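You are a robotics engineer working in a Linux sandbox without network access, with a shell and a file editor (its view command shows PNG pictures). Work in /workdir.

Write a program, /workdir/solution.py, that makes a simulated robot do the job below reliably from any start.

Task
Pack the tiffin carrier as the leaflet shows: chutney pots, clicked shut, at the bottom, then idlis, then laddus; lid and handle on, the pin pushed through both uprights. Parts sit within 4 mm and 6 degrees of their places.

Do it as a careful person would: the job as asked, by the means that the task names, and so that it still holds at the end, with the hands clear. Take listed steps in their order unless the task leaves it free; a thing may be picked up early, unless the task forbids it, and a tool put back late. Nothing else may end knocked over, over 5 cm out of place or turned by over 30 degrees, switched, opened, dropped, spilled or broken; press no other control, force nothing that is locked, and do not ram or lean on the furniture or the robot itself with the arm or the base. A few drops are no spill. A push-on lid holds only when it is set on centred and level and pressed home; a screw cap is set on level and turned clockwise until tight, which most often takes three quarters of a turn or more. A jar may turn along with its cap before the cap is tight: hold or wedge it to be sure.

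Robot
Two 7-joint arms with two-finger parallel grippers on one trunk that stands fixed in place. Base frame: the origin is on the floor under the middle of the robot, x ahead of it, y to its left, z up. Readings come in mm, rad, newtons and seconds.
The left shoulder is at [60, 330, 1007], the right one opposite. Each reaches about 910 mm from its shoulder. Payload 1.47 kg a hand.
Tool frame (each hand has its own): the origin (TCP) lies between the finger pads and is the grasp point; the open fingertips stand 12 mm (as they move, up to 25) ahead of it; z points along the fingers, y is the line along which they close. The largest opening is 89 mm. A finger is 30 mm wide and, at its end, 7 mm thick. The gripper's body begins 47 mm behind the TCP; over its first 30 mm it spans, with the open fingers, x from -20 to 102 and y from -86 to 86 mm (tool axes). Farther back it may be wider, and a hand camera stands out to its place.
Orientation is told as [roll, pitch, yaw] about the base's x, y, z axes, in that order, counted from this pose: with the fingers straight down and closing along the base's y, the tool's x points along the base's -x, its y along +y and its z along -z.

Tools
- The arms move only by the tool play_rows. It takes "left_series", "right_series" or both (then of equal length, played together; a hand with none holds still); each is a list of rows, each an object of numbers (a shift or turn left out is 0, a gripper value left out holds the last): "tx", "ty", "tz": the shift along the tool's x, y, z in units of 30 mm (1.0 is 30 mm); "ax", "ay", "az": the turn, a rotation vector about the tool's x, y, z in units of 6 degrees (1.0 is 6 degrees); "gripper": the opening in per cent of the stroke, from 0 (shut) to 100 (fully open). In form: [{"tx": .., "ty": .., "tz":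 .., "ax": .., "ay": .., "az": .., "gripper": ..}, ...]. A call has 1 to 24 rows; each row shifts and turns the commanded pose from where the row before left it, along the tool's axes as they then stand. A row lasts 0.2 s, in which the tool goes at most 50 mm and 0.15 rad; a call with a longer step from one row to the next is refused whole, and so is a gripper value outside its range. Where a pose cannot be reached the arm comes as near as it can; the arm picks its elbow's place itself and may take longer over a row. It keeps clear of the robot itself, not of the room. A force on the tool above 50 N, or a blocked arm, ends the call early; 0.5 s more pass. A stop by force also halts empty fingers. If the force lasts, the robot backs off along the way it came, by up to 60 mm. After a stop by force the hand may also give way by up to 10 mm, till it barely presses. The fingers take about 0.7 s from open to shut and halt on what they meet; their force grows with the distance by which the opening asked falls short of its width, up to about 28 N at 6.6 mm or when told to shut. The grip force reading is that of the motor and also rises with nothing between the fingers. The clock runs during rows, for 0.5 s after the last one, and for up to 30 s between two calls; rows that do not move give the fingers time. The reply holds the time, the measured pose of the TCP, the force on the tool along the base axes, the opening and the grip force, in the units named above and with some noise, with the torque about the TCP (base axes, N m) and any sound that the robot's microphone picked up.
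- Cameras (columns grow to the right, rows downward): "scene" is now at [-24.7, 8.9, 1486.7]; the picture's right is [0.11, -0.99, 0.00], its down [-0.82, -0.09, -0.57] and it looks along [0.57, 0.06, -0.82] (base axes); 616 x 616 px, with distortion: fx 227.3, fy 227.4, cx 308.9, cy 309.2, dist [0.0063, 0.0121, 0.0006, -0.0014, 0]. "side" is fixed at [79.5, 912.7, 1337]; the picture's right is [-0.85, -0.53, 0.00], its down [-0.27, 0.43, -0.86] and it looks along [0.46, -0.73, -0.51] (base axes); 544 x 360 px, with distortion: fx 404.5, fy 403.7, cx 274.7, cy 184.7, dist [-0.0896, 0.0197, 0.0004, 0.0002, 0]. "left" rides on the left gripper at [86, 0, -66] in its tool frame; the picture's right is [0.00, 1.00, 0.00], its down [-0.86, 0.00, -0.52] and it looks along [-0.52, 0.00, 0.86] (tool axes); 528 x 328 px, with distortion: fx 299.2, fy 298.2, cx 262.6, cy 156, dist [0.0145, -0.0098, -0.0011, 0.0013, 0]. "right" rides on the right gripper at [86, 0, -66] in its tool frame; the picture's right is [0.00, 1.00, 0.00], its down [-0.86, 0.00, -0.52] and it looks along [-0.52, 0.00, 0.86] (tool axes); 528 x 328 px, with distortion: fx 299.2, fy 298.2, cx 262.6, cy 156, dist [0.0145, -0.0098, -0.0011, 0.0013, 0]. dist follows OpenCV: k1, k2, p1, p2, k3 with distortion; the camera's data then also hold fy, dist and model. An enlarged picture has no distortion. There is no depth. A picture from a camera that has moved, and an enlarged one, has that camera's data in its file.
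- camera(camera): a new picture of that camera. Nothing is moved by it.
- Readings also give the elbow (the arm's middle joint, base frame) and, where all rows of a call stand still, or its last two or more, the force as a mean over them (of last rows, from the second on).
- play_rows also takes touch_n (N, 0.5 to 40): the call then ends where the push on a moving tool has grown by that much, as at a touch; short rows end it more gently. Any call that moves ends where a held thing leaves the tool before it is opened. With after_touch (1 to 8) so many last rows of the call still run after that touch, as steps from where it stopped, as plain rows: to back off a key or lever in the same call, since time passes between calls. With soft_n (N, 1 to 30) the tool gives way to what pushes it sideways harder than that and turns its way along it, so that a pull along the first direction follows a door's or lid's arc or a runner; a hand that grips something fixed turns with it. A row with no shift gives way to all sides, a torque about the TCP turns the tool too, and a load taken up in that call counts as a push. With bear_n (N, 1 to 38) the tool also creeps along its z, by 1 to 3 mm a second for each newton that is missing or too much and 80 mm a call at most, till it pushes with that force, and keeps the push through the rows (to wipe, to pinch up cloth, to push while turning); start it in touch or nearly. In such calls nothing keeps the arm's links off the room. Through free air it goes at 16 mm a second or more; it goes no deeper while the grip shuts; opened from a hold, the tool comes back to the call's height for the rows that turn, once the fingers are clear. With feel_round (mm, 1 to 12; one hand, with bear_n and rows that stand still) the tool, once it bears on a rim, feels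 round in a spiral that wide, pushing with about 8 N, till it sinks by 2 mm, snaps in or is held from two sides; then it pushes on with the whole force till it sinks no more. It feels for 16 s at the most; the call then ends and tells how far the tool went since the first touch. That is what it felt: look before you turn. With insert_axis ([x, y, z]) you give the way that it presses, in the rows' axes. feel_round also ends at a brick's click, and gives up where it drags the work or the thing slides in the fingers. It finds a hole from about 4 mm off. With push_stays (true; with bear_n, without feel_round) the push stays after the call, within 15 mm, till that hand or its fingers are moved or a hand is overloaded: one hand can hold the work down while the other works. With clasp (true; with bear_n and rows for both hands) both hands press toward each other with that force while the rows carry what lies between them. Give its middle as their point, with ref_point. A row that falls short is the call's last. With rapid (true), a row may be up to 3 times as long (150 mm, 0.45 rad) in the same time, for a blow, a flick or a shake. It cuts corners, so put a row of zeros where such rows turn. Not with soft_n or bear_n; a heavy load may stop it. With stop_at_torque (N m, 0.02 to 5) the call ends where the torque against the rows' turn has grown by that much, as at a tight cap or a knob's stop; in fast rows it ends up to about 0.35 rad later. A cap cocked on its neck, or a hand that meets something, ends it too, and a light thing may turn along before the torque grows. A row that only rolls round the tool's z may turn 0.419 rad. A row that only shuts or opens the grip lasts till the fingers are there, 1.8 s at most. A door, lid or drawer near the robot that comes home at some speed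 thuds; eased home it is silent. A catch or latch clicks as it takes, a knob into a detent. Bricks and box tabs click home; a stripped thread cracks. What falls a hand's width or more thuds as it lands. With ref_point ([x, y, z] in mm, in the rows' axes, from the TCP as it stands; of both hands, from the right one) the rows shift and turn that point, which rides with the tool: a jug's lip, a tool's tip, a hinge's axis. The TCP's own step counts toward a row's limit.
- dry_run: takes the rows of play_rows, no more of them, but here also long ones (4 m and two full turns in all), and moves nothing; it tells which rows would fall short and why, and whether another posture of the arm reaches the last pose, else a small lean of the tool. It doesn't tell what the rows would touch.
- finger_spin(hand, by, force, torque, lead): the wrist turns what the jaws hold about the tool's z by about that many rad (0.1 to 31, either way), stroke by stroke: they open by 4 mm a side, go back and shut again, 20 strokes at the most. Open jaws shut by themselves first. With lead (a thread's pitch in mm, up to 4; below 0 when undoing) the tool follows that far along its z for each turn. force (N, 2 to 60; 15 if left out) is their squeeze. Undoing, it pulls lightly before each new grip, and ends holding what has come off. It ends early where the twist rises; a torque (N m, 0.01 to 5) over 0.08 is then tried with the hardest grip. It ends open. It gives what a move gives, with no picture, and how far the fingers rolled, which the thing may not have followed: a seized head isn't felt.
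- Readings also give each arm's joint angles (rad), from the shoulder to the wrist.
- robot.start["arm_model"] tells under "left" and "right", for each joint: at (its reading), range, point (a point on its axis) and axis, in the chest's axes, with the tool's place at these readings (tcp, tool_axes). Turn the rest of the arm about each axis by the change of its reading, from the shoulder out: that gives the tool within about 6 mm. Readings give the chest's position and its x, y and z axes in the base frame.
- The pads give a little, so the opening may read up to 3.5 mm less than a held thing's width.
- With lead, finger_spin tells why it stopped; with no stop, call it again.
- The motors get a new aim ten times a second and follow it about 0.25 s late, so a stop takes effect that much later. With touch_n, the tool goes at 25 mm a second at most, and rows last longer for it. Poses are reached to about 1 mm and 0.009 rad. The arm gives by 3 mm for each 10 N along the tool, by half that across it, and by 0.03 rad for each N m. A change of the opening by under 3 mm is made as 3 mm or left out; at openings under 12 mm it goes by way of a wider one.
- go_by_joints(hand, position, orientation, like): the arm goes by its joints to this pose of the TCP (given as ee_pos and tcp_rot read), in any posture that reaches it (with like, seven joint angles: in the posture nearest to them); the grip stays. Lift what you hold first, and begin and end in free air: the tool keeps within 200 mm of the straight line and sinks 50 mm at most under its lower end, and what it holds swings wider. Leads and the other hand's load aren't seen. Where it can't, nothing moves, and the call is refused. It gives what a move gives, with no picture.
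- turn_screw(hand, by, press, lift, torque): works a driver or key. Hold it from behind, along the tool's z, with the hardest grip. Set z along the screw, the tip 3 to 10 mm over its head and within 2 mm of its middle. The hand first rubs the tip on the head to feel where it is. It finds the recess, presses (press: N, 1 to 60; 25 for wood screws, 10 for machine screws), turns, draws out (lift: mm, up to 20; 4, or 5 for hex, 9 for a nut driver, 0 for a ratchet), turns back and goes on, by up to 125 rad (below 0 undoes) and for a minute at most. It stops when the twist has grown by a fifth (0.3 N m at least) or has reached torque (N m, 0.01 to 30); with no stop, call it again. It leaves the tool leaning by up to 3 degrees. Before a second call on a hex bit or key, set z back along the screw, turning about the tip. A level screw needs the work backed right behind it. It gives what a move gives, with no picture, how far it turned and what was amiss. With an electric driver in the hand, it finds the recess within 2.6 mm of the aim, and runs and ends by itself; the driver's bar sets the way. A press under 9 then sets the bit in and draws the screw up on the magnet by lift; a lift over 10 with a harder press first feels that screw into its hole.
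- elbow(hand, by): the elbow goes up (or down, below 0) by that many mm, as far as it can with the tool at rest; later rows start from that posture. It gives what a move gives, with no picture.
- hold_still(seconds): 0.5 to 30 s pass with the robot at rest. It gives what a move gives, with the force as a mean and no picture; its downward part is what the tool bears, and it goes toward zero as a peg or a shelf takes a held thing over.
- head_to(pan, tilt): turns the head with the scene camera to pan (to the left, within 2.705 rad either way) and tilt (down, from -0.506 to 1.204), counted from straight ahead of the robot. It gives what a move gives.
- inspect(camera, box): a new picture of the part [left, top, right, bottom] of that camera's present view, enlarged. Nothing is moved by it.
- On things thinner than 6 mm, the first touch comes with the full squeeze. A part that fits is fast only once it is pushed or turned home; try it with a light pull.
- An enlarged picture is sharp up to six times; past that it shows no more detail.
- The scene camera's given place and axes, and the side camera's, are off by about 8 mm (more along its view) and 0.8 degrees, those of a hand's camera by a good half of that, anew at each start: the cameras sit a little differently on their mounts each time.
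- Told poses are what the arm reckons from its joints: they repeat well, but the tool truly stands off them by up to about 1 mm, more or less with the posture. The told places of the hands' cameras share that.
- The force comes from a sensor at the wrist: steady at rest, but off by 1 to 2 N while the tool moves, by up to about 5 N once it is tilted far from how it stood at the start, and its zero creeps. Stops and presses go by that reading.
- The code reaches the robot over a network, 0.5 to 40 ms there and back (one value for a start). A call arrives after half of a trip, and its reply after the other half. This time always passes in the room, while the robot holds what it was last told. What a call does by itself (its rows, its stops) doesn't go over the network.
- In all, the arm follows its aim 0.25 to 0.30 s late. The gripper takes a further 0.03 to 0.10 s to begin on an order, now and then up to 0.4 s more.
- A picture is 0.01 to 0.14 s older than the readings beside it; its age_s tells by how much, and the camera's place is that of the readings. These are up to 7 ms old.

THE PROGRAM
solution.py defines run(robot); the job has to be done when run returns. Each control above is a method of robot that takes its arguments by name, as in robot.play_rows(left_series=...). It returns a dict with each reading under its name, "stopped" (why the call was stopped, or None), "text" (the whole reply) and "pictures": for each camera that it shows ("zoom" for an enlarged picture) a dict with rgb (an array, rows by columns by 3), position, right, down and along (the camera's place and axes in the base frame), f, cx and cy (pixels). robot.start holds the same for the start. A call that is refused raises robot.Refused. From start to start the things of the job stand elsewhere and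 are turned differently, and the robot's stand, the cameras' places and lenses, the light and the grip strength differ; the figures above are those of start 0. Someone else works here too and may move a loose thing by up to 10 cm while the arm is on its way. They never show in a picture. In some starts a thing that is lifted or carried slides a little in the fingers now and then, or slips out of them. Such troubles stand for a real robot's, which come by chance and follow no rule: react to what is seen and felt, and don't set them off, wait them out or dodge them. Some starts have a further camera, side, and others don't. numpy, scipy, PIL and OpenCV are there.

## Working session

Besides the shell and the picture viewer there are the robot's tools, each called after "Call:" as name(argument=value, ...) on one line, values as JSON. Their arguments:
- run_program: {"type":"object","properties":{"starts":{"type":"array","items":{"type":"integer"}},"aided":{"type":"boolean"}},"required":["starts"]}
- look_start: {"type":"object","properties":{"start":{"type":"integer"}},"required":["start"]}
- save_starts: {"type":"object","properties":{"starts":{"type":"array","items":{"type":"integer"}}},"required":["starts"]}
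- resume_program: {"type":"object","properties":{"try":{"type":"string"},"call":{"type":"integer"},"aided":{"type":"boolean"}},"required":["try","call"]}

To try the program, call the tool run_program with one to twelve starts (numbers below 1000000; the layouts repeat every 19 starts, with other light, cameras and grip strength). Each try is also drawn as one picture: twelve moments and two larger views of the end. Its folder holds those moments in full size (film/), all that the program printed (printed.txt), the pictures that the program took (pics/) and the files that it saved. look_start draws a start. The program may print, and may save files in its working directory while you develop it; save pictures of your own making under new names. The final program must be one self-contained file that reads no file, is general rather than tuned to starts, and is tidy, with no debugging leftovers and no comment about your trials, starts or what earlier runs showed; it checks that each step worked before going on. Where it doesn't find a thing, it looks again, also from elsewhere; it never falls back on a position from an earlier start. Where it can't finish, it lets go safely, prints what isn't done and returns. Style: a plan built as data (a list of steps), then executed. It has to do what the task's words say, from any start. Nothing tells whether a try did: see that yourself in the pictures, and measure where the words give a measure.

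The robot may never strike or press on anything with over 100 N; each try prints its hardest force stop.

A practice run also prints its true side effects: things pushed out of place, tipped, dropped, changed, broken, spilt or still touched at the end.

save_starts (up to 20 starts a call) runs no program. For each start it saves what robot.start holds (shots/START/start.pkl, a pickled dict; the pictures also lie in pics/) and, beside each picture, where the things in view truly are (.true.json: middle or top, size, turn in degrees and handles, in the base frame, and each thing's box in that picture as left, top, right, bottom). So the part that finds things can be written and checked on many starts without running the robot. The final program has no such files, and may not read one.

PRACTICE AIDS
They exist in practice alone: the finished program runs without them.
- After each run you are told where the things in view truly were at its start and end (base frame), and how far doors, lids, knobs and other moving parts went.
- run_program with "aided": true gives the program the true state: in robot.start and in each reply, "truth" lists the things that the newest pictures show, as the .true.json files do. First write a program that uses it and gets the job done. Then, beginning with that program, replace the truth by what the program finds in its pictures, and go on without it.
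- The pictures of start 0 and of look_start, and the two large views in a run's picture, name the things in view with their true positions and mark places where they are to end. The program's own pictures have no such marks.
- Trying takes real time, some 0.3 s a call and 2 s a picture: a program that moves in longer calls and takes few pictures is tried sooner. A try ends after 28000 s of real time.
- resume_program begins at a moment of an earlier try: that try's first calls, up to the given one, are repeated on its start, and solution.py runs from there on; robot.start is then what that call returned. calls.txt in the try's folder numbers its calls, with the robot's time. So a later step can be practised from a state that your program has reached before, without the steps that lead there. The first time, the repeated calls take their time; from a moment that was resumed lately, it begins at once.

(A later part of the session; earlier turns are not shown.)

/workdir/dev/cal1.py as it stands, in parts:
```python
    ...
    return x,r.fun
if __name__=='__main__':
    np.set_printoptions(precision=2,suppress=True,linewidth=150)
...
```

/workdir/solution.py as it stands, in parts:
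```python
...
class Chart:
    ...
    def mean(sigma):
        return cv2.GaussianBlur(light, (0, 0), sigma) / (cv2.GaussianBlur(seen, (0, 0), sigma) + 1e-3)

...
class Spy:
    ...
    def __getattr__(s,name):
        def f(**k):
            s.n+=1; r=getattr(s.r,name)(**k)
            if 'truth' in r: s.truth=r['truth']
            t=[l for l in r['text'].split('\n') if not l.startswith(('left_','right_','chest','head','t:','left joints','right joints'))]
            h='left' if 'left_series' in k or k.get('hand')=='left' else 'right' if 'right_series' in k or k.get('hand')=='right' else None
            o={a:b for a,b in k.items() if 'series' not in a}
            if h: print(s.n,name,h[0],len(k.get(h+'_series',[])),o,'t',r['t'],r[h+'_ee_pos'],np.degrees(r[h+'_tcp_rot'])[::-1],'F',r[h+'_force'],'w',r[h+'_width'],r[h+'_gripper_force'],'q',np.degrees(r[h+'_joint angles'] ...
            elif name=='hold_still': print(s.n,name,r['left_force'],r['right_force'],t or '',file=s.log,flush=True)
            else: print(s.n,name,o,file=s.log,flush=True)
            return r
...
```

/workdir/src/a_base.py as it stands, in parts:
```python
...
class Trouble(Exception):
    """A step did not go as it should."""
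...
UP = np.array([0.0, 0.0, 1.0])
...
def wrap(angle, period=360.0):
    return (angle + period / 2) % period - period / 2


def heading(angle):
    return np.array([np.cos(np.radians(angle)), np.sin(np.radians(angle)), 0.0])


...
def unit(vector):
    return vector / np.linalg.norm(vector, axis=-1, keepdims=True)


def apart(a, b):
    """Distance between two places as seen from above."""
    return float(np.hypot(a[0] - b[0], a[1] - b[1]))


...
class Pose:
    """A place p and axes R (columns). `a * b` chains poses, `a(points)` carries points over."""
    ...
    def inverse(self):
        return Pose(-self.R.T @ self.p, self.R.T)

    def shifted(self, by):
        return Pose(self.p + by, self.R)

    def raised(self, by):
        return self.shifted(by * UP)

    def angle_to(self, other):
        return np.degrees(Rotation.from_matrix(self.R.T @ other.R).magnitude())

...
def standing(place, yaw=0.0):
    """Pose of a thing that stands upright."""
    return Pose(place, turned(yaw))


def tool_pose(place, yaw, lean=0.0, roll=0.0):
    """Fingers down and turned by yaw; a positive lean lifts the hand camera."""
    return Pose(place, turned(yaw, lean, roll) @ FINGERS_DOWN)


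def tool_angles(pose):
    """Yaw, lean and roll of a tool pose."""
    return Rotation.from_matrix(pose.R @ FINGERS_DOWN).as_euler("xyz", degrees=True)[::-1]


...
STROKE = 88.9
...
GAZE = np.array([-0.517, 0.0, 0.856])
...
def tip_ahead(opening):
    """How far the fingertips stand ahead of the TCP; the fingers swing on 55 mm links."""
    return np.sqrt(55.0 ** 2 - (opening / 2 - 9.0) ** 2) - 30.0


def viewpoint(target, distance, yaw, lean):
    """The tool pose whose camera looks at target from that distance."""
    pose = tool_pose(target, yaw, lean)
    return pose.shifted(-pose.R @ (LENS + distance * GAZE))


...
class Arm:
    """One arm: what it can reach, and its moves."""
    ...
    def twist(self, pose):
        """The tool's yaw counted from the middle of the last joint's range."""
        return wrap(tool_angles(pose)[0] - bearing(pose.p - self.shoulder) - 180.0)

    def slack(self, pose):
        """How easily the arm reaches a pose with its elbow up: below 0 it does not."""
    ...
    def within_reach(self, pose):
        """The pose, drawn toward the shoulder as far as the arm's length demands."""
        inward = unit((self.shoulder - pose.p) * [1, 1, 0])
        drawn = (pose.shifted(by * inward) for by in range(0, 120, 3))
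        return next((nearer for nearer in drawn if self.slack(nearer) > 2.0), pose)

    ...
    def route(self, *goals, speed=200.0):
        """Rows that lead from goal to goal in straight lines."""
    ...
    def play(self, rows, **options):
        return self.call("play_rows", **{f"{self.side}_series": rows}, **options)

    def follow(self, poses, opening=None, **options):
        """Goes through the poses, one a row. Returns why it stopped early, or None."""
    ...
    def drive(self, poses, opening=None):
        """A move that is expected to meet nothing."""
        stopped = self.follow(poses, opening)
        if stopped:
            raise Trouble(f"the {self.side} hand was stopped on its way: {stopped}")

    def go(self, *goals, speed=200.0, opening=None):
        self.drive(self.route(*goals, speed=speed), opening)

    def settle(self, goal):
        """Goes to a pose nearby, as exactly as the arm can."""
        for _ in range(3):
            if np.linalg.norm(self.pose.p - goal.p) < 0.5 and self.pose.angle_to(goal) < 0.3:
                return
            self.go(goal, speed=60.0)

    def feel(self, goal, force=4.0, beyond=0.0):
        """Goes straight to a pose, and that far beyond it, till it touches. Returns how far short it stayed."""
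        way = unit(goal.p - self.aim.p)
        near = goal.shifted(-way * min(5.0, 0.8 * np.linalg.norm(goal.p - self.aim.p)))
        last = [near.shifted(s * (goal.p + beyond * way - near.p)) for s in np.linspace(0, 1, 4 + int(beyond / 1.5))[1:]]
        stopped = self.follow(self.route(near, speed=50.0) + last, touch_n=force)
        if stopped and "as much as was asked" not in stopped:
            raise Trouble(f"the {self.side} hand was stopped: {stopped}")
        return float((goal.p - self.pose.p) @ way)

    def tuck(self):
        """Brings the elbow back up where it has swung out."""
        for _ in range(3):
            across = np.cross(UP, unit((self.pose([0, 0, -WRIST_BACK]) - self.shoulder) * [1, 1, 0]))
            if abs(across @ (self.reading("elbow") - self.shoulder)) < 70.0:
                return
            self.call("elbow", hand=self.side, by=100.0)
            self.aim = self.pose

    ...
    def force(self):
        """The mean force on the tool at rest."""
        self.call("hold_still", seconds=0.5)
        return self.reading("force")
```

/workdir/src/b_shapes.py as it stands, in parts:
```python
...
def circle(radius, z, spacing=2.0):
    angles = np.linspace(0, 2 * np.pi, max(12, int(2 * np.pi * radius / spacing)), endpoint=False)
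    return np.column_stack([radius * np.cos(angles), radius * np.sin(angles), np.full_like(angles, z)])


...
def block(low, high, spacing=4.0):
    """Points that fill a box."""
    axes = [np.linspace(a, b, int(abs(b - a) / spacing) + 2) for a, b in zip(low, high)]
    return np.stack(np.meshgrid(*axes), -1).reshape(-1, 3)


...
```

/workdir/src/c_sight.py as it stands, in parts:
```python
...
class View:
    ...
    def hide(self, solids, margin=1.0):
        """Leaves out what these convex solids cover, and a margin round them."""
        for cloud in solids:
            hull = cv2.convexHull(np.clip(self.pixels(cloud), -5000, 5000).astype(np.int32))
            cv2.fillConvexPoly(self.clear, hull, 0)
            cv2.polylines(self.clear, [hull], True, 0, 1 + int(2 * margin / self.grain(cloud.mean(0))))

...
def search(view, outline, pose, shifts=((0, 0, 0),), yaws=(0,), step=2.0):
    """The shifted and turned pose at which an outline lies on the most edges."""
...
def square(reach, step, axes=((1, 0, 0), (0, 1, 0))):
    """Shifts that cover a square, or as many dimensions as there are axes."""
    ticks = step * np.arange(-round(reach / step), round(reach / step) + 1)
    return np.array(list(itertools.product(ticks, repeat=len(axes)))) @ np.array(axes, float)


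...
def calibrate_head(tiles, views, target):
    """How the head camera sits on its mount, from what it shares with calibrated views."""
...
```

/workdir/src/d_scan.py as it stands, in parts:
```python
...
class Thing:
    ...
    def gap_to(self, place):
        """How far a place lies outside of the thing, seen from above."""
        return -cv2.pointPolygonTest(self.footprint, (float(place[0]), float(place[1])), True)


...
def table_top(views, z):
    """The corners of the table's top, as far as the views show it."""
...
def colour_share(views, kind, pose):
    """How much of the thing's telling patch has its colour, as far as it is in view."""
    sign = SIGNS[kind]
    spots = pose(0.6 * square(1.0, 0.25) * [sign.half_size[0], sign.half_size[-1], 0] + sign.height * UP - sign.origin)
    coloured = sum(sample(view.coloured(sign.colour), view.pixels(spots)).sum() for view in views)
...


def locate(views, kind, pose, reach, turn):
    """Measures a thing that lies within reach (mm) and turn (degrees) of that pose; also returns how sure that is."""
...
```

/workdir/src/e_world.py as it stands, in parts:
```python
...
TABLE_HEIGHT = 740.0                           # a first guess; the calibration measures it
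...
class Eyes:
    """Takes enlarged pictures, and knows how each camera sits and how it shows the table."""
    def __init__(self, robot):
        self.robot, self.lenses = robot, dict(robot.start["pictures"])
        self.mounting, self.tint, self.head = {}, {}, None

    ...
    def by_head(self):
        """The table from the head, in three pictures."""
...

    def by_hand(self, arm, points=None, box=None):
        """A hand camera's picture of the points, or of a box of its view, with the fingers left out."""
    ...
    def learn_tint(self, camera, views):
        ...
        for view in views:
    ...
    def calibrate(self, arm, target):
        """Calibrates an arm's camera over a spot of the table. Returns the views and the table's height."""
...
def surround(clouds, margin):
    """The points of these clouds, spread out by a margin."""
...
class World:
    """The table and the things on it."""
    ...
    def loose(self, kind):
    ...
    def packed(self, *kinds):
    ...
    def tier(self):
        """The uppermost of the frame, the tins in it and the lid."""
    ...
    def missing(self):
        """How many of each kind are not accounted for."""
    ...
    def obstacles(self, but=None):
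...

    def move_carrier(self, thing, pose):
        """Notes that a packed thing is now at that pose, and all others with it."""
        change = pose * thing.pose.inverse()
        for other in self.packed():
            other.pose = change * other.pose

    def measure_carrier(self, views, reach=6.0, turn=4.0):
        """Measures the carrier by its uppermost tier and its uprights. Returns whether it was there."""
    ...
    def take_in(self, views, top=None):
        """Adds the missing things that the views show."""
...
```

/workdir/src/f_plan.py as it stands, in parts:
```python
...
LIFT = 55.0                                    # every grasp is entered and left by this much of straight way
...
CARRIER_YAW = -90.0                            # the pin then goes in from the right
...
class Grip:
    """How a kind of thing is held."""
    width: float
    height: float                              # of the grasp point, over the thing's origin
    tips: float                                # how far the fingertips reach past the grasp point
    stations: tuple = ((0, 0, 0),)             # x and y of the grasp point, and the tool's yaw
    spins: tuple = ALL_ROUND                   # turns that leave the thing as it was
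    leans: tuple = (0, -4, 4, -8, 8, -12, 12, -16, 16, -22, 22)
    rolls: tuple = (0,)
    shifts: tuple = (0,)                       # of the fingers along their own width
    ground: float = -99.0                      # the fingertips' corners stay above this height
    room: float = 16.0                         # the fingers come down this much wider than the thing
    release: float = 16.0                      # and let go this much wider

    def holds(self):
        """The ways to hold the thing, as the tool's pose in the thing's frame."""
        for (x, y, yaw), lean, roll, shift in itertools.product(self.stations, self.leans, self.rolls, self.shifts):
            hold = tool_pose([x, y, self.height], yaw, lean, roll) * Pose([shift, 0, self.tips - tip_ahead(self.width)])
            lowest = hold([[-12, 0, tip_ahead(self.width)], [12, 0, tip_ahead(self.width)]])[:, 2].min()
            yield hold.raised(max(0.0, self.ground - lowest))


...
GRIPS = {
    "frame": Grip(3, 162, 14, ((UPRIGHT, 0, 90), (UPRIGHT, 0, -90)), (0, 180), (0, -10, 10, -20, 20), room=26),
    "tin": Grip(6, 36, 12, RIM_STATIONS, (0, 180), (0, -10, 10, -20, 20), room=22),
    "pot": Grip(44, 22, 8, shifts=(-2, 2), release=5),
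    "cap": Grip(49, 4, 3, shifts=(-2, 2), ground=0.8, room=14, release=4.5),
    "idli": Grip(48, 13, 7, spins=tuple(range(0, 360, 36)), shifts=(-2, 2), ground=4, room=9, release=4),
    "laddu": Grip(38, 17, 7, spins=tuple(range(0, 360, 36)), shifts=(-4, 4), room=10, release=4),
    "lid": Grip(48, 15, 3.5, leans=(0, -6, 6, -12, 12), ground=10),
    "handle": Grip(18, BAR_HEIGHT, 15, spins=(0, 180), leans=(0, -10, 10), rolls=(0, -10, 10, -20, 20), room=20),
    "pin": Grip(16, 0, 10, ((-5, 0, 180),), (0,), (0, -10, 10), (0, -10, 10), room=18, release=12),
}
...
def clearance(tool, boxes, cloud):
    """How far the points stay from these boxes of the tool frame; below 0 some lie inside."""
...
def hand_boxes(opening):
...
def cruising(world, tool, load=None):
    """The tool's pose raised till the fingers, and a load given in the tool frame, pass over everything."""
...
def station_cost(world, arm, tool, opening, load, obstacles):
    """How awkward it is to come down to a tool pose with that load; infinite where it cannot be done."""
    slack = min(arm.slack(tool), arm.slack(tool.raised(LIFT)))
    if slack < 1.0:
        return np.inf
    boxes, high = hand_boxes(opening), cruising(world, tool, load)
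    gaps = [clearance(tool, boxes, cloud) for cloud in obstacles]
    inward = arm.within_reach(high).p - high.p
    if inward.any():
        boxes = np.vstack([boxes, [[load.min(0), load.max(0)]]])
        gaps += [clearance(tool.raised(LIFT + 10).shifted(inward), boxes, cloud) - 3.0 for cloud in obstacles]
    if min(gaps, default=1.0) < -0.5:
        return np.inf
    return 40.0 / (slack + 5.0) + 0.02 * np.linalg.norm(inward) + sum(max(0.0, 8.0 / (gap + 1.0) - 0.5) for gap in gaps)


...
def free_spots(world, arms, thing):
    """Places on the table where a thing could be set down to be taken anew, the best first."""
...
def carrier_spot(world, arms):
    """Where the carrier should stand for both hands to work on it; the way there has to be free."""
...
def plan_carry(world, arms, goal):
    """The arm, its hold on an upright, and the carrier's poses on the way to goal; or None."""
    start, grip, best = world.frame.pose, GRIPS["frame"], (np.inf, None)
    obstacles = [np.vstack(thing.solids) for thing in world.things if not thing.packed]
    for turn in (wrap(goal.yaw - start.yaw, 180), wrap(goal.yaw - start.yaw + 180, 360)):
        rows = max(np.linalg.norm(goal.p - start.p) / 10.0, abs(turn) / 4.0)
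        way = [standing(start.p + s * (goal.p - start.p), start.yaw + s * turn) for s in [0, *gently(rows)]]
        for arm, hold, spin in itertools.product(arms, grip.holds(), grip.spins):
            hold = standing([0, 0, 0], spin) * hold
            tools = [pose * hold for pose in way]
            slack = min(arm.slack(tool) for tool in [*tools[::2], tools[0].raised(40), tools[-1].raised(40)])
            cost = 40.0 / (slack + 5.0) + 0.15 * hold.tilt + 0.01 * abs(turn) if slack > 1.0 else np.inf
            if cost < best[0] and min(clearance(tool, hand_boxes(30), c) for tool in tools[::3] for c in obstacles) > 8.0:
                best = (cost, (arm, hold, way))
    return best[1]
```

```bash
cd /workdir && python3 - <<'E'
s=open('src/a_base.py').read()
i=s.index("    def feel(self"); j=s.index("    def tuck(self)")
s=s[:i]+'''    def feel(self, goal, force=4.0, beyond=0.0, via=()):
        """Goes to a pose, and that far beyond it, till it touches. Returns how far short of it it stayed."""
        stretch = goal.p - [self.aim, *via][-1].p
        way = unit(stretch)
        near = goal.shifted(-way * min(5.0, 0.8 * np.linalg.norm(stretch)))
        last = [near.shifted(s * (goal.p + beyond * way - near.p)) for s in np.linspace(0, 1, 4 + int(beyond / 1.5))[1:]]
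        stopped = self.follow(self.route(*via, near, speed=60.0) + last, touch_n=force)
        if stopped and "as much as was asked" not in stopped:
            raise Trouble(f"the {self.side} hand was stopped: {stopped}")
        return float((goal.p - self.pose.p) @ way)

    def press(self, forces):
        """Bears down with growing force till something snaps. Returns whether it did."""
        start, snapped = self.pose.p[2], False
        for force in forces:
            snapped = "snap" in self.play([{}] * 6, bear_n=force)["text"]
            if snapped or start - self.pose.p[2] > 5.0:
                break
        snapped |= "snap" in self.play([{}] * 6, bear_n=1.0)["text"]
        self.aim = self.pose
        return snapped

'''+s[j:]
open('src/a_base.py','w').write(s)

s=open('src/f_plan.py').read()
s=s.replace("    if slack < 1.0:\n        return np.inf","    if slack < 3.0:\n        return np.inf").replace("if slack > 1.0 else np.inf","if slack > 3.0 else np.inf")
s=s.replace('''    release: float = 16.0                      # and let go this much wider
''','''    release: float = 16.0                      # and let go this much wider
    play: tuple = (3, 3, 2, 0, 0, 0)           # how the thing may sit amiss in the fingers, in its own axes
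''')
s=s.replace("(0, -10, 10, -20, 20), room=22)","(0, -10, 10, -20, 20), room=22, play=(3, 3, 3, 3, 3, 3))")
s=s.replace("ground=10),","ground=10, play=(3, 3, 2, 2, 2, 0)),")
s=s.replace("rolls=(0, -10, 10, -20, 20), room=20),","rolls=(0, -10, 10, -20, 20), room=20,\n                   play=(3, 1, 2, 2, 2, 0.5)),")
s=s.replace("room=18, release=12),","room=18, release=12, play=(3, 2, 3, 0, 3, 1)),")
s+='''

def lookouts(world, arm, target, obstacles):
    """Two poses from which an arm's camera sees a spot of the carrier from directions far apart."""
    poses = [viewpoint(target, 300.0, yaw, lean) for yaw in range(100, 261, 20) for lean in range(-10, 81, 10)]
    poses = [pose for pose in poses if arm.slack(pose) > 10.0 and cruising(world, pose).p[2] < pose.p[2]
             and all(clearance(pose, hand_boxes(STROKE), cloud) >= 15.0 for cloud in obstacles)]

    def worth(pair):
        first, second = (world.frame.pose.R.T @ pose.R @ GAZE for pose in pair)
        return abs(np.cross(first, second)[0]) + 1.2 * min(abs(first[0]), abs(second[0]), 0.5)

    if len(poses) < 2:
        raise Trouble(f"the {arm.side} hand finds no place to watch from")
    return sorted(max(itertools.combinations(poses, 2), key=worth), key=lambda pose: pose.angle_to(arm.pose))
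'''
open('src/f_plan.py','w').write(s)

s=open('src/e_world.py').read()
s=s.replace('''    def move_carrier(self''','''    def seat(self, kind, spot):
        """Where a thing belongs, given its spot in the frame."""
        middle = self.tier if kind in SMALL else self.frame
        place = Pose([*middle.pose.p[:2], self.z], self.frame.pose.R) * spot
        return Pose([*self.pot_at(place).pose.p[:2], place.p[2]], place.R) if kind == "cap" else place

    def pot_at(self, place):
        return min(self.packed("pot"), key=lambda pot: apart(pot.pose.p, place.p))

    def move_carrier(self''')
open('src/e_world.py','w').write(s)
E
cat > src/g_job.py <<'E'
# ---------------------------------------------------------------- the job

@dataclass
class Load:
    """A thing in a hand."""
    arm: Arm
    thing: Thing
    inside: Pose                               # the thing in the tool frame
    taken_at: Pose                             # the tool's pose when it gripped

    @property
    def points(self):
        return self.inside(np.vstack(SOLIDS[self.thing.kind])[::5])


class Job:
    """The robot at its table. The public methods are the actions of the plan."""

    def __init__(self, robot):
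        readings = dict(robot.start)
        self.arms = [Arm(robot, readings, side) for side in ("left", "right")]
        self.eyes, self.world, self.load = Eyes(robot), None, None
        self.attempt = 0

    # ---- moving about

    def _park(self, arm):
        home = np.array([380.0, np.sign(arm.shoulder[1]) * 340.0, 1200.0])
        if np.linalg.norm(arm.pose.p - home) < 30.0:
            return
        if self.world is None:
            arm.grip(min(arm.width, 30.0))
            arm.go(arm.aim.raised(max(0.0, home[2] - arm.aim.p[2])) if abs(arm.aim.p[1]) > 450 else arm.aim)
        goal = tool_pose(home, 120.0 if arm.twist(arm.pose) < 0 else 240.0)
        arm.drive(self._flight(arm, goal))
        arm.tuck()

    def _flight(self, arm, goal):
        """Rows that lead up, across over everything, and down to a pose."""
        if self.world is None:
            return arm.route(goal)
        load = self.load.points if self.load and self.load.arm is arm else None
        ends = [arm.within_reach(max(pose, cruising(self.world, pose, load), key=lambda p: p.p[2])) for pose in (arm.aim, goal)]
        stops = [pose for pose, end in zip(ends, (arm.aim, goal)) if np.linalg.norm(pose.p - end.p) > 3.0]
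        rows = arm.route(*stops, goal)
        return [arm.within_reach(row) for row in rows[:-1]] + [goal]

    def _travel(self, arm, goal, opening=None):
        for other in self.arms:
            if other is not arm:
                self._park(other)
        nearby = apart(arm.aim.p, goal.p) < 12.0 and arm.aim.angle_to(goal) < 8.0
        arm.drive(arm.route(goal) if nearby else self._flight(arm, goal), opening)
        if cruising(self.world, goal).p[2] < goal.p[2] + 5.0:
            arm.tuck()

    def _hover(self, arm, tool, higher=0.0, opening=None):
        """Goes to the height of passage over a tool pose."""
        load = self.load.points if self.load else None
        self._travel(arm, arm.within_reach(cruising(self.world, tool, load).raised(higher)), opening)

    # ---- looking

    def look_at_table(self, _step):
        """Calibrates the cameras and finds the things."""
        self.world = None
        for arm in self.arms[::-1]:
            self._park(arm)
        self.eyes.mounting.clear()
        tiles = self.eyes.by_head()
        self.eyes.learn_tint("scene", tiles)
        front = table_top(tiles, TABLE_HEIGHT)[:, 0].min()
        middle = np.array([np.clip(front + 170.0, 430.0, 530.0) + 25.0 * self.attempt, 60.0, TABLE_HEIGHT])
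        views, heights = [], []
        for arm in self.arms:
            seen, height = self.eyes.calibrate(arm, middle + [0, np.sign(arm.shoulder[1]) * 235.0, 0])
            views, heights = views + seen[::2], heights + [height]
            self._park(arm)
        middle[2] = np.mean(heights)
        self.eyes.mounting["scene"] = calibrate_head(tiles, views, middle)
        self.world = World(table_top(tiles, middle[2]))
        self.world.take_in(tiles)
        for kind, count in self.world.missing.items():
            if count:
                self._look_around(kind)
        if not self.world.packed("frame"):
            raise Trouble("the frame was not found")

    def _look_around(self, kind):
        """Looks for missing things with the hand cameras, from all over the table."""
        front = self.world.top[:, 0].min()
        for y, x, yaw in ((120, 350, 180), (450, 350, 120), (450, 120, 240), (120, 120, 180),
                          (-100, 120, 180), (-350, 120, 120), (-350, 350, 240), (-100, 350, 180)):
            if not self.world.missing[kind]:
                return
            arm = self.arms[y < 0]
            self._travel(arm, arm.within_reach(viewpoint([front + x, y, self.world.z], 380.0, yaw, 22.0)), STROKE)
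            self.world.take_in([self.eyes.by_hand(arm)])

    def _survey(self):
        """Finds the carrier and all loose things anew."""
        for arm in self.arms:
            self._park(arm)
        tiles, world = self.eyes.by_head(), self.world
        frame = world.packed("frame")
        world.things = world.loose("leaflet") + (world.packed() if world.packed("tin") else [])
        if world.packed() and not world.measure_carrier(tiles, 9.0):
            world.measure_carrier(tiles, 110.0, 45.0)
        world.take_in(tiles)
        if not world.packed():
            world.things += frame
        self._face_frame()

    def _face_frame(self):
        """The frame looks the same from both ends; its x is taken to point to the side of the pin's knob."""
        frame = self.world.frame
        if not self.world.packed("pot") and abs(wrap(frame.pose.yaw - CARRIER_YAW)) > 90.0:
            frame.pose = frame.pose * standing([0, 0, 0], 180.0)

    def _look_at_carrier(self, arm, reach=7.0, turn=4.0):
        """A picture of the carrier from where the hand is, by which the carrier and the hand's load are measured."""
        world, load = self.world, self.load
        clouds = [world.tier.pose(circle(TIN_OUTER, TIN_HEIGHT if world.tier.kind == "tin" else 4.0, 1.0))]
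        if arm.pose.p[2] > world.skyline:
            clouds.append(world.frame.pose(block([-64, -8, 170], [64, 8, 180])))
        view = self.eyes.by_hand(arm, surround(clouds + ([arm.pose(load.points)] if load else []), 8.0))
        if load:
            self._measure_load([view])
            view.hide(load.thing.solids, 1.5)
        if not world.measure_carrier([view], reach, turn):
            raise Trouble("the carrier is not where it was")
        return view

    def _measure_load(self, views):
        load = self.load
        kind, tool = load.thing.kind, load.arm.pose
        pose = search(views[0], OUTLINES[kind], tool * load.inside, square(4.5, 1.5, [tool.R[:, 0], UP]), step=1.5)
        pose, support, _ = fit(views, OUTLINES[kind], pose, GRIPS[kind].play, reach=2.0)
        if support * min(1.0, 4 * colour_share(views, kind, pose)) < 0.7 * SIGNS[kind].sure:
            raise Trouble(f"the {kind} is not in the fingers as it should be")
        load.thing.pose, load.inside = pose, tool.inverse() * pose

    def _find(self, arm, thing, reach=8.0, turn=6.0):
        """Measures a thing from where the hand is. Returns whether it was there."""
        view = self.eyes.by_hand(arm, surround(thing.solids, reach + 6.0))
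        view.hide([solid for other in self.world.packed(*SMALL) if other is not thing and other.pose.p[2] > thing.pose.p[2] + 5
                   and other.pose.p[2] < thing.pose.p[2] + 40 for solid in other.solids])
        pose, sureness = locate([view], thing.kind, thing.pose, reach, turn)
        if sureness > 0.85 * SIGNS[thing.kind].sure:
            thing.pose = pose
        return sureness > 0.85 * SIGNS[thing.kind].sure

    # ---- taking and giving

    def _close(self, arm, kind):
        """Shuts the fingers on a thing: fully on a hard one, and on food till they just hold it."""
        width = GRIPS[kind].width
        if kind not in FOOD:
            arm.grip(0.0, wait=1)
            if abs(arm.width - width) > (2.0 if kind == "frame" else 3.5):
                raise Trouble(f"the fingers did not close on the {kind}")
            return
        asked = width - 2.3
        for _ in range(4):
            arm.grip(asked, wait=3)
            squeeze = self._steady_squeeze(arm)
            if squeeze > 1.3:
                return
            asked -= 1.3 if squeeze < 0.4 else 0.7
            arm.grip(asked + 9.0)
        raise Trouble(f"the fingers did not find the {kind}")

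    @staticmethod
    def _steady_squeeze(arm):
        before = arm.squeeze
        for _ in range(4):
            arm.force()
            if abs(arm.squeeze - before) < 0.6:
                break
            before = arm.squeeze
        return arm.squeeze

    def _holding(self):
        arm, kind = self.load.arm, self.load.thing.kind
        return arm.squeeze > 0.5 and arm.width > GRIPS[kind].width - (2.0 if kind == "frame" else 8.0 if kind in FOOD else 4.0)

    def _pick(self, move):
        arm, thing, grip = move.arm, move.thing, GRIPS[move.thing.kind]
        self._travel(arm, (thing.pose * move.grasp).raised(LIFT), grip.width + grip.room)
        if not self._find(arm, thing):
            raise Trouble(f"the {thing.kind} is not where it was")
        goal = thing.pose * move.grasp
        if arm.feel(goal, via=[goal.raised(LIFT - 8.0)]) > 2.5:
            raise Trouble(f"the fingers met something on their way to the {thing.kind}")
        self._close(arm, thing.kind)
        inside = arm.pose.inverse() * thing.pose
        inside.p[1] = move.grasp.inverse().p[1]
        self.load = Load(arm, thing, inside, arm.pose)
        arm.go(arm.aim.raised(LIFT), speed=120.0)
        if not self._holding():
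            raise Trouble(f"the {thing.kind} slipped from the fingers")

    def _let_go(self, rise=LIFT):
        load, self.load = self.load, None
        load.thing.pose = load.arm.pose * load.inside
        load.thing.pose = standing(load.thing.pose.p, load.thing.pose.yaw)
        load.arm.grip(load.arm.width + GRIPS[load.thing.kind].release, wait=1)
        load.arm.go(load.arm.within_reach(load.arm.aim.raised(rise)), speed=120.0)

    def _set_down(self, goal):
        """Sets the load down on the table with the tool at that pose."""
        arm, soft = self.load.arm, self.load.thing.kind in FOOD
        self._travel(arm, goal.raised(LIFT))
        arm.feel(goal, 2.5 if soft else 4.0, beyond=0.0 if soft else 3.0)
        self._let_go()

    def recover(self):
        """Puts back what is held, clears the hands and looks at the table again."""
        for arm in self.arms:
            arm.aim = arm.pose
            if self.world and arm.aim.p[2] < self.world.skyline + 20.0 and not (self.load and self.load.arm is arm):
                arm.follow(arm.route(arm.within_reach(arm.aim.raised(LIFT)), speed=80.0))
        if self.load and self._holding():
            arm = self.load.arm
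            arm.follow(arm.route(arm.within_reach(arm.aim.raised(20.0)), speed=80.0))
            self._set_down(self.load.taken_at)
        self.load = None
        if self.world:
            self._survey()

    # ---- the steps

    def stand_carrier(self, _step):
        """Carries the frame, with what is in it, to where both hands can work on it."""
        world, goal = self.world, carrier_spot(self.world, self.arms)
        if apart(goal.p, world.frame.pose.p) > 1.0 or abs(wrap(goal.yaw - world.frame.pose.yaw, 180)) > 8.0:
            for looked in (False, True):
                plan = plan_carry(world, self.arms, goal)
                if plan is None:
                    raise Trouble("no hand can carry the frame")
                arm, hold, way = plan
                self._hover(arm, way[0] * hold, 0.0 if looked else 30.0, GRIPS["frame"].room)
                self._look_at_carrier(arm)
            start = world.frame.pose * hold
            if arm.feel(start, via=[start.raised(36.0)]) > 2.5:
                raise Trouble("the fingers met something on their way to the upright")
            self._close(arm, "frame")
            try:
                arm.drive(arm.route(start.raised(6.0), speed=20.0) + [(pose * hold).raised(6.0) for pose in way[1:]])
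            finally:
                arm.feel(arm.aim.raised(start.p[2] - arm.aim.p[2] - 1.0), beyond=6.0)
                arm.grip(GRIPS["frame"].room, wait=1)
                moved = arm.pose * hold.inverse()
                world.move_carrier(world.frame, standing([*moved.p[:2], world.z], moved.yaw))
            self._hover(arm, arm.aim, 30.0)
            self._look_at_carrier(arm, 9.0, 8.0)
        self._face_frame()

    def _choose(self, step):
        """The easiest way to bring a thing to the step's place; one that is out of reach is fetched first."""
        world = self.world
        if not world.loose(step.kind):
            self._look_around(step.kind)
        things = sorted(world.loose(step.kind), key=lambda thing: apart(thing.pose.p, world.frame.pose.p))
        if not things:
            raise Trouble(f"no {step.kind} was found")
        for thing in things[:1] if world.frame.gap_to(things[0].pose.p) < 0 else things:
            move = plan_move(world, self.arms, thing, world.seat(step.kind, step.spot))
            if move:
                return move
        for place in free_spots(world, self.arms, things[0])[:12:3]:
            move = plan_move(world, self.arms, things[0], place.raised(16.0 if step.kind == "pin" else 0.0))
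            if move:
                self._pick(move)
                self._set_down(place * move.spin * self.load.inside.inverse())
                move = plan_move(world, self.arms, things[0], world.seat(step.kind, step.spot))
                if move:
                    return move
        raise Trouble(f"no hand can bring the {step.kind} to its place")

    def _aim(self, step, move):
        """The tool's pose that puts the load in its place."""
        return self.world.seat(step.kind, step.spot) * move.spin * self.load.inside.inverse()

    def _sight(self, step, move):
        """Measures the load and its place from where the hand is."""
        view = self._look_at_carrier(move.arm)
        if step.kind == "cap" and move.arm.pose.p[2] < self.world.skyline:
            pot = self.world.pot_at(self.world.seat(step.kind, step.spot))
            view.hide([solid for cap in self.world.packed("cap") for solid in cap.solids])
            pose, sureness = locate([view], "pot", pot.pose, 3.0, 0.0)
            pot.pose = pose if sureness > SIGNS["pot"].sure else pot.pose

    def _lower(self, step, move):
        """Lowers the load into its place, and tries a little aside where it comes to rest too high."""
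        arm, world, soft = move.arm, self.world, step.kind in FOOD
        for nudge in NUDGES[step.kind in SMALL]:
            goal = self._aim(step, move).shifted(world.frame.pose.R @ nudge)
            inward = unit((world.tier.pose.p - goal.p) * [1, 1, 0] + 1e-9) * (2.0 if step.kind in SMALL else 0.0)
            height = arm.aim.p[2] - goal.p[2]
            arm.settle(goal.raised(min(height, LIFT) if step.kind in SMALL else height).shifted(inward))
            via = [goal.raised(11.0).shifted(inward)] if inward.any() and height > 15.0 else []
            short = arm.feel(goal.raised(0.5 if soft else 0.0), 2.5 if soft else 4.0, 0.0 if soft else 6.0, via)
            if short < (5.0 if step.kind == "cap" else 3.0):
                return
            arm.go(arm.aim.raised(max(8.0, LIFT - short) if step.kind in SMALL else 8.0), speed=80.0)
            self._measure_load([self.eyes.by_hand(arm, surround([arm.pose(self.load.points)], 8.0))])
        raise Trouble(f"the {step.kind} does not go down into its place")

    def _snap_shut(self, arm, cap):
        """Presses a cap that lies on its pot home with the shut fingers."""
        yaw, lean, _ = tool_angles(arm.aim)
        tool = tool_pose(cap.pose([0, 0, CAP_HEIGHT]), yaw, lean) * Pose([np.clip(2.0 * lean, -10, 10), 0, -tip_ahead(0.0)])
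        self._travel(arm, tool.raised(LIFT), 0.0)
        snapped = abs(arm.feel(tool, beyond=6.0)) < 6.0 and arm.press((16.0, 22.0, 28.0))
        arm.go(arm.aim.raised(LIFT), speed=120.0)
        arm.grip(60.0)
        if not snapped:
            raise Trouble("the cap does not click shut")

    def _check(self, arm, thing, step):
        """Looks whether a thing sits in its place, and counts it as packed if so."""
        place = self.world.seat(step.kind, step.spot)
        thing.pose = Pose([*thing.pose.p[:2], place.p[2]], thing.pose.R)
        if not self._find(arm, thing):
            raise Trouble(f"the {step.kind} is not seen in its place")
        if apart(thing.pose.p, place.p) > TOLERANCE:
            raise Trouble(f"the {step.kind} sits {apart(thing.pose.p, place.p):.1f} mm from its place")
        thing.packed = True

    def pack(self, step):
        """Brings a thing to its place in the carrier."""
        move = self._choose(step)
        arm = move.arm
        if step.kind not in SMALL:
            self._hover(arm, self.world.seat(step.kind, step.spot) * move.spin * move.grasp, 25.0, 60.0)
            self._look_at_carrier(arm)
        self._pick(move)
        self._hover(arm, self._aim(step, move))
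        self._sight(step, move)
        if step.kind in SMALL:
            self._travel(arm, self._aim(step, move).raised(LIFT))
            self._sight(step, move)
        self._lower(step, move)
        shut = step.kind != "cap" or arm.press((14.0, 19.0))
        self._let_go()
        if not shut:
            self._snap_shut(arm, move.thing)
        self._check(arm, move.thing, step)

    def _watch_pin(self, watcher):
        """Measures the pin and the uprights with the other hand's camera. Returns their poses."""
        world, load = self.world, self.load
        hand = [load.arm.pose(block(*corners, 8.0)) for corners in hand_boxes(load.arm.width)]
        spot, views = world.frame.pose([30, 0, HOLE_HEIGHT]), []
        for pose in lookouts(world, watcher, spot, [np.vstack(hand), *world.obstacles(but=load.thing)]):
            watcher.drive(self._flight(watcher, pose), STROKE)
            views.append(self.eyes.by_hand(watcher, world.frame.pose(block([-75, -15, 140], [150, 15, 190], 50))))
            views[-1].hide(hand)
        outline = functools.partial(upright_outline, above=HOLE_HEIGHT - 5.5)
        frame, support, _ = fit(views, outline, world.frame.pose, (2, 2, 2, 0, 0, 2))
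        pin = load.arm.pose * load.inside
        pin = search(views[0], shaft_outline, pin, square(6, 1.5, [UP]), step=1.5)
        pin, pin_support, _ = fit(views, shaft_outline, pin, (3, 3, 3, 0, 3, 3))
        if min(support, pin_support) < 0.3:
            raise Trouble("the pin and the holes are not seen clearly")
        return pin, frame

    def lock(self, step):
        """Pushes the pin through both uprights."""
        world, move = self.world, self._choose(step)
        arm, watcher = move.arm, self.arms[move.arm is self.arms[0]]
        self._hover(arm, world.seat("pin", step.spot) * move.spin * move.grasp, 25.0, 60.0)
        self._look_at_carrier(arm)
        self._pick(move)
        drawn = Pose([-(PIN_TIP - step.spot.p[0] + UPRIGHT + 12.0), 0, 0])
        self._travel(arm, world.seat("pin", step.spot) * drawn * self.load.inside.inverse())
        pin, frame = self._watch_pin(watcher)
        goal = frame * step.spot * pin.inverse() * arm.pose
        along = (frame * step.spot).R[:, 0]
        arm.settle(goal.shifted(drawn.p[0] * along))
        free = arm.force()
        for depth in (20.0, 124.0, 146.0, -drawn.p[0]):
            short = arm.feel(goal.shifted((drawn.p[0] + depth) * along), 4.0)
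            print("pin", depth, short, arm.force() - free)
        self._let_go()
        self._check(arm, move.thing, step)

    def clear_hands(self, _step):
        for arm in self.arms:
            self._park(arm)


# ---------------------------------------------------------------- the plan

TOLERANCE = 3.0
ATTEMPTS = 5
NUDGES = {                                     # in the frame's axes, for large things and for small ones
    False: [(0, 0, 0), (1.5, 0, 0), (-1.5, 0, 0), (0, 2, 0), (0, -2, 0), (3, 0, 0), (-3, 0, 0)],
    True: [(0, 0, 0), (0, 0, 0)],
}


@dataclass(frozen=True)
class Step:
    name: str
    action: object
    kind: str = None
    spot: Pose = None                          # the thing's place in the frame


def tin(level):
    return Step(f"put tin {level + 1} in the frame", Job.pack, "tin", Pose([0, 0, FRAME_FLOOR + level * TIN_PITCH]))


def three(verb, kind, level, radius, over_floor=0.0):
    height = FRAME_FLOOR + level * TIN_PITCH + TIN_FLOOR + over_floor
    return [Step(f"{verb} {kind} {number}", Job.pack, kind, standing(radius * heading(azimuth) + height * UP, azimuth))
            for number, azimuth in enumerate((90, 210, 330), 1)]


PLAN = [
    Step("look at the table", Job.look_at_table),
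    Step("stand the frame within reach", Job.stand_carrier),
    tin(0),
    *three("pack", "pot", 0, 29.6),
    *three("click on", "cap", 0, 29.6, POT_HEIGHT - 5.0),
    Step("stand the carrier within reach of the tray", Job.stand_carrier),
    tin(1),
    *three("pack", "idli", 1, 29.3),
    tin(2),
    *three("pack", "laddu", 2, 24.0),
    Step("put the lid on", Job.pack, "lid", Pose([0, 0, 135.0])),
    Step("put the handle on", Job.pack, "handle", Pose([0, 0, 154.0])),
    Step("push the pin through", Job.lock, "pin", standing([82.5, 0, HOLE_HEIGHT], 180.0)),
    Step("clear the hands", Job.clear_hands),
]


def carry_out(job, step):
    """Tries a step till it is done. Returns whether it is."""
    for job.attempt in range(ATTEMPTS):
        try:
            if job.attempt:
                job.recover()
            step.action(job, step)
            return True
        except Trouble as trouble:
            print(f"{step.name}: {trouble}")
    return False


def run(robot):
    job = Job(robot)
    for number, step in enumerate(PLAN):
        if not carry_out(job, step):
            print("Not done:", "; ".join(rest.name for rest in PLAN[number:]))
            job.recover()
            return
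    print("The carrier is packed.")
E
cat > dev/harness.py <<'E'

# ======== development only ========
import pickle,time,sys,os,traceback
np.set_printoptions(precision=1,suppress=True,linewidth=200)
LOG=open('log.txt','w'); VIEWS=[]; STATE={}
def log(*a): print(*a,file=LOG,flush=True)
def dump(name,v):
    pickle.dump(dict(rgb=v.rgb.astype(np.uint8),C=v.camera.p,R=v.camera.R,tC=v.told.p,tR=v.told.R,f=v.f,c=v.centre,tool=(v.tool.p,v.tool.R) if v.tool is not None else None,opening=v.opening,table=v.table,clear=v.clear,fits=getattr(v,'fits',{}),world=getattr(v,'world',None)),open(name+'.pkl','wb'))
def snap(job): return [(t.kind,t.pose.p.copy(),t.pose.R.copy(),t.packed) for t in job.world.things] if job.world else None
def flush():
    os.makedirs('v',exist_ok=True)
    for v in VIEWS: dump('v/%03d'%v.n,v)
    del VIEWS[:]
class Spy:
    def __init__(s,r): s.r=r; s.start=r.start; s.Refused=r.Refused; s.n=0; s.truth=None; s.t=0
    def __getattr__(s,name):
        def f(**k):
            s.n+=1; r=getattr(s.r,name)(**k); s.t=r.get('t',s.t)
            if 'truth' in r: s.truth=r['truth']
            t=[l[:75] for l in r['text'].split('\n') if not l.startswith(('left_','right_','chest','head','t:','left joints','right joints'))]
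            h='left' if 'left_series' in k or k.get('hand')=='left' else 'right' if 'right_series' in k or k.get('hand')=='right' else None
            o={a:b for a,b in k.items() if 'series' not in a}
            if h: log(s.n,name[:4],h[0],len(k.get(h+'_series',[])),o or '','t',r['t'],np.array(r[h+'_ee_pos']),np.degrees(r[h+'_tcp_rot'])[::-1],'F',np.array(r[h+'_force']),'w',r[h+'_width'],r[h+'_gripper_force'],t or '')
            elif name=='hold_still': log(s.n,'hold',r['left_force'],r['left_gripper_force'],r['right_force'],r['right_gripper_force'],t or '')
            elif name!='inspect': log(s.n,name,o)
            return r
        return f
_take=Eyes.take
def take(s,camera,box=None):
    v=_take(s,camera,box); v.n=s.robot.n; v.fits={}; v.world=snap(STATE['job']); VIEWS.append(v); log(v.n,'PIC',camera); return v
Eyes.take=take
_fit=fit
def fit(views,outline,pose,freedom,reach=2.5,leeway=0.6):
    p,su,sh=_fit(views,outline,pose,freedom,reach,leeway); name=getattr(outline,'__name__',None) or outline.func.__name__
    if sys._getframe(2).f_code.co_name not in ('scan','<listcomp>') :
        log('    fit',name,p.p,'yaw %.1f tilt %.1f'%(p.yaw,p.tilt),'d',p.p-pose.p,'sup %.2f share %.2f'%(su,sh))
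        for v in views:
            if hasattr(v,'fits'): v.fits[name,sys._getframe(1).f_code.co_name]=p(outline(p.inverse()(v.camera.p))[:,:3])
    return p,su,sh
_ml=Job._measure_load
def ml(s,views):
    b=s.load.inside; _ml(s,views); log('    load moved',s.load.inside.p-b.p,'turn',np.degrees(Rotation.from_matrix(s.load.inside.R@b.R.T).as_rotvec()))
Job._measure_load=ml
_pm=plan_move
def plan_move(world,arms,thing,place,spins=None):
    t=time.process_time(); m=_pm(world,arms,thing,place,spins)
    log('  plan',thing.kind,thing.pose.p,m and (m.arm.side,tool_angles(thing.pose*m.grasp),tool_angles(place*m.spin*m.grasp),round(m.cost,1)),round(time.process_time()-t,1),'s'); return m
Plan=plan_move
_co=carry_out
def carry_out(job,step):
    STATE['job']=job; r=job.eyes.robot; log('=====',PLAN.index(step),step.name,'call',r.n,'t',r.t,'cpu',round(time.process_time()))
    if job.world: pickle.dump(dict(things=snap(job),top=job.world.top,mounting={k:(m.p,m.R) for k,m in job.eyes.mounting.items()},tint=job.eyes.tint,head=(job.eyes.head.p,job.eyes.head.R),lenses={k:{a:(np.zeros(np.shape(b),bool) if a=='rgb' else b) for a,b in l.items()} for k,l in job.eyes.lenses.items()},call=r.n,arms=[(a.shoulder,a.sense) for a in job.arms]),open('state%02d.pkl'%PLAN.index(step),'wb'))
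    try: return _co(job,step)
    finally: flush()
_ti=Trouble.__init__
def ti(s,*a): _ti(s,*a); log('!!! TROUBLE',*a)
Trouble.__init__=ti
_run=run
def run(robot):
    robot=Spy(robot)
    if not RESUME:
        if STOP: del PLAN[STOP:]
        return _run(robot)
    job=Job(robot); d=pickle.load(open(RESUME,'rb')); k=int(RESUME[-6:-4])
    job.world=World(d['top']); job.world.things=[Thing(a,Pose(p,R),b) for a,p,R,b in d['things']]
    job.eyes.mounting={c:Pose(*m) for c,m in d['mounting'].items()}; job.eyes.tint=d['tint']; job.eyes.head=Pose(*d['head']); job.eyes.lenses=d['lenses']
    for step in PLAN[k:STOP or None]:
        if not carry_out(job,step): print('failed'); return
E
cat > dev/build.sh <<'E'
#!/bin/bash
# build.sh [clean | STOP [RESUME]]
cd /workdir
python3 - "$@" <<'P'
import sys,glob
s='\n'.join(open(f).read().rstrip('\n')+'\n\n' for f in sorted(glob.glob('src/*.py'))).rstrip('\n')+'\n'
a=sys.argv[1:]
if a[:1]!=['clean']:
    s+=open('dev/harness.py').read()+f"STOP={a[0] if a else 0}; RESUME={(a[1] if len(a)>1 else None)!r}\n"
compile(s,'s','exec'); open('solution.py','w').write(s); print(s.count('\n'),'lines')
P
E
chmod +x dev/build.sh; dev/build.sh 2
```

```text
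1892 lines
```

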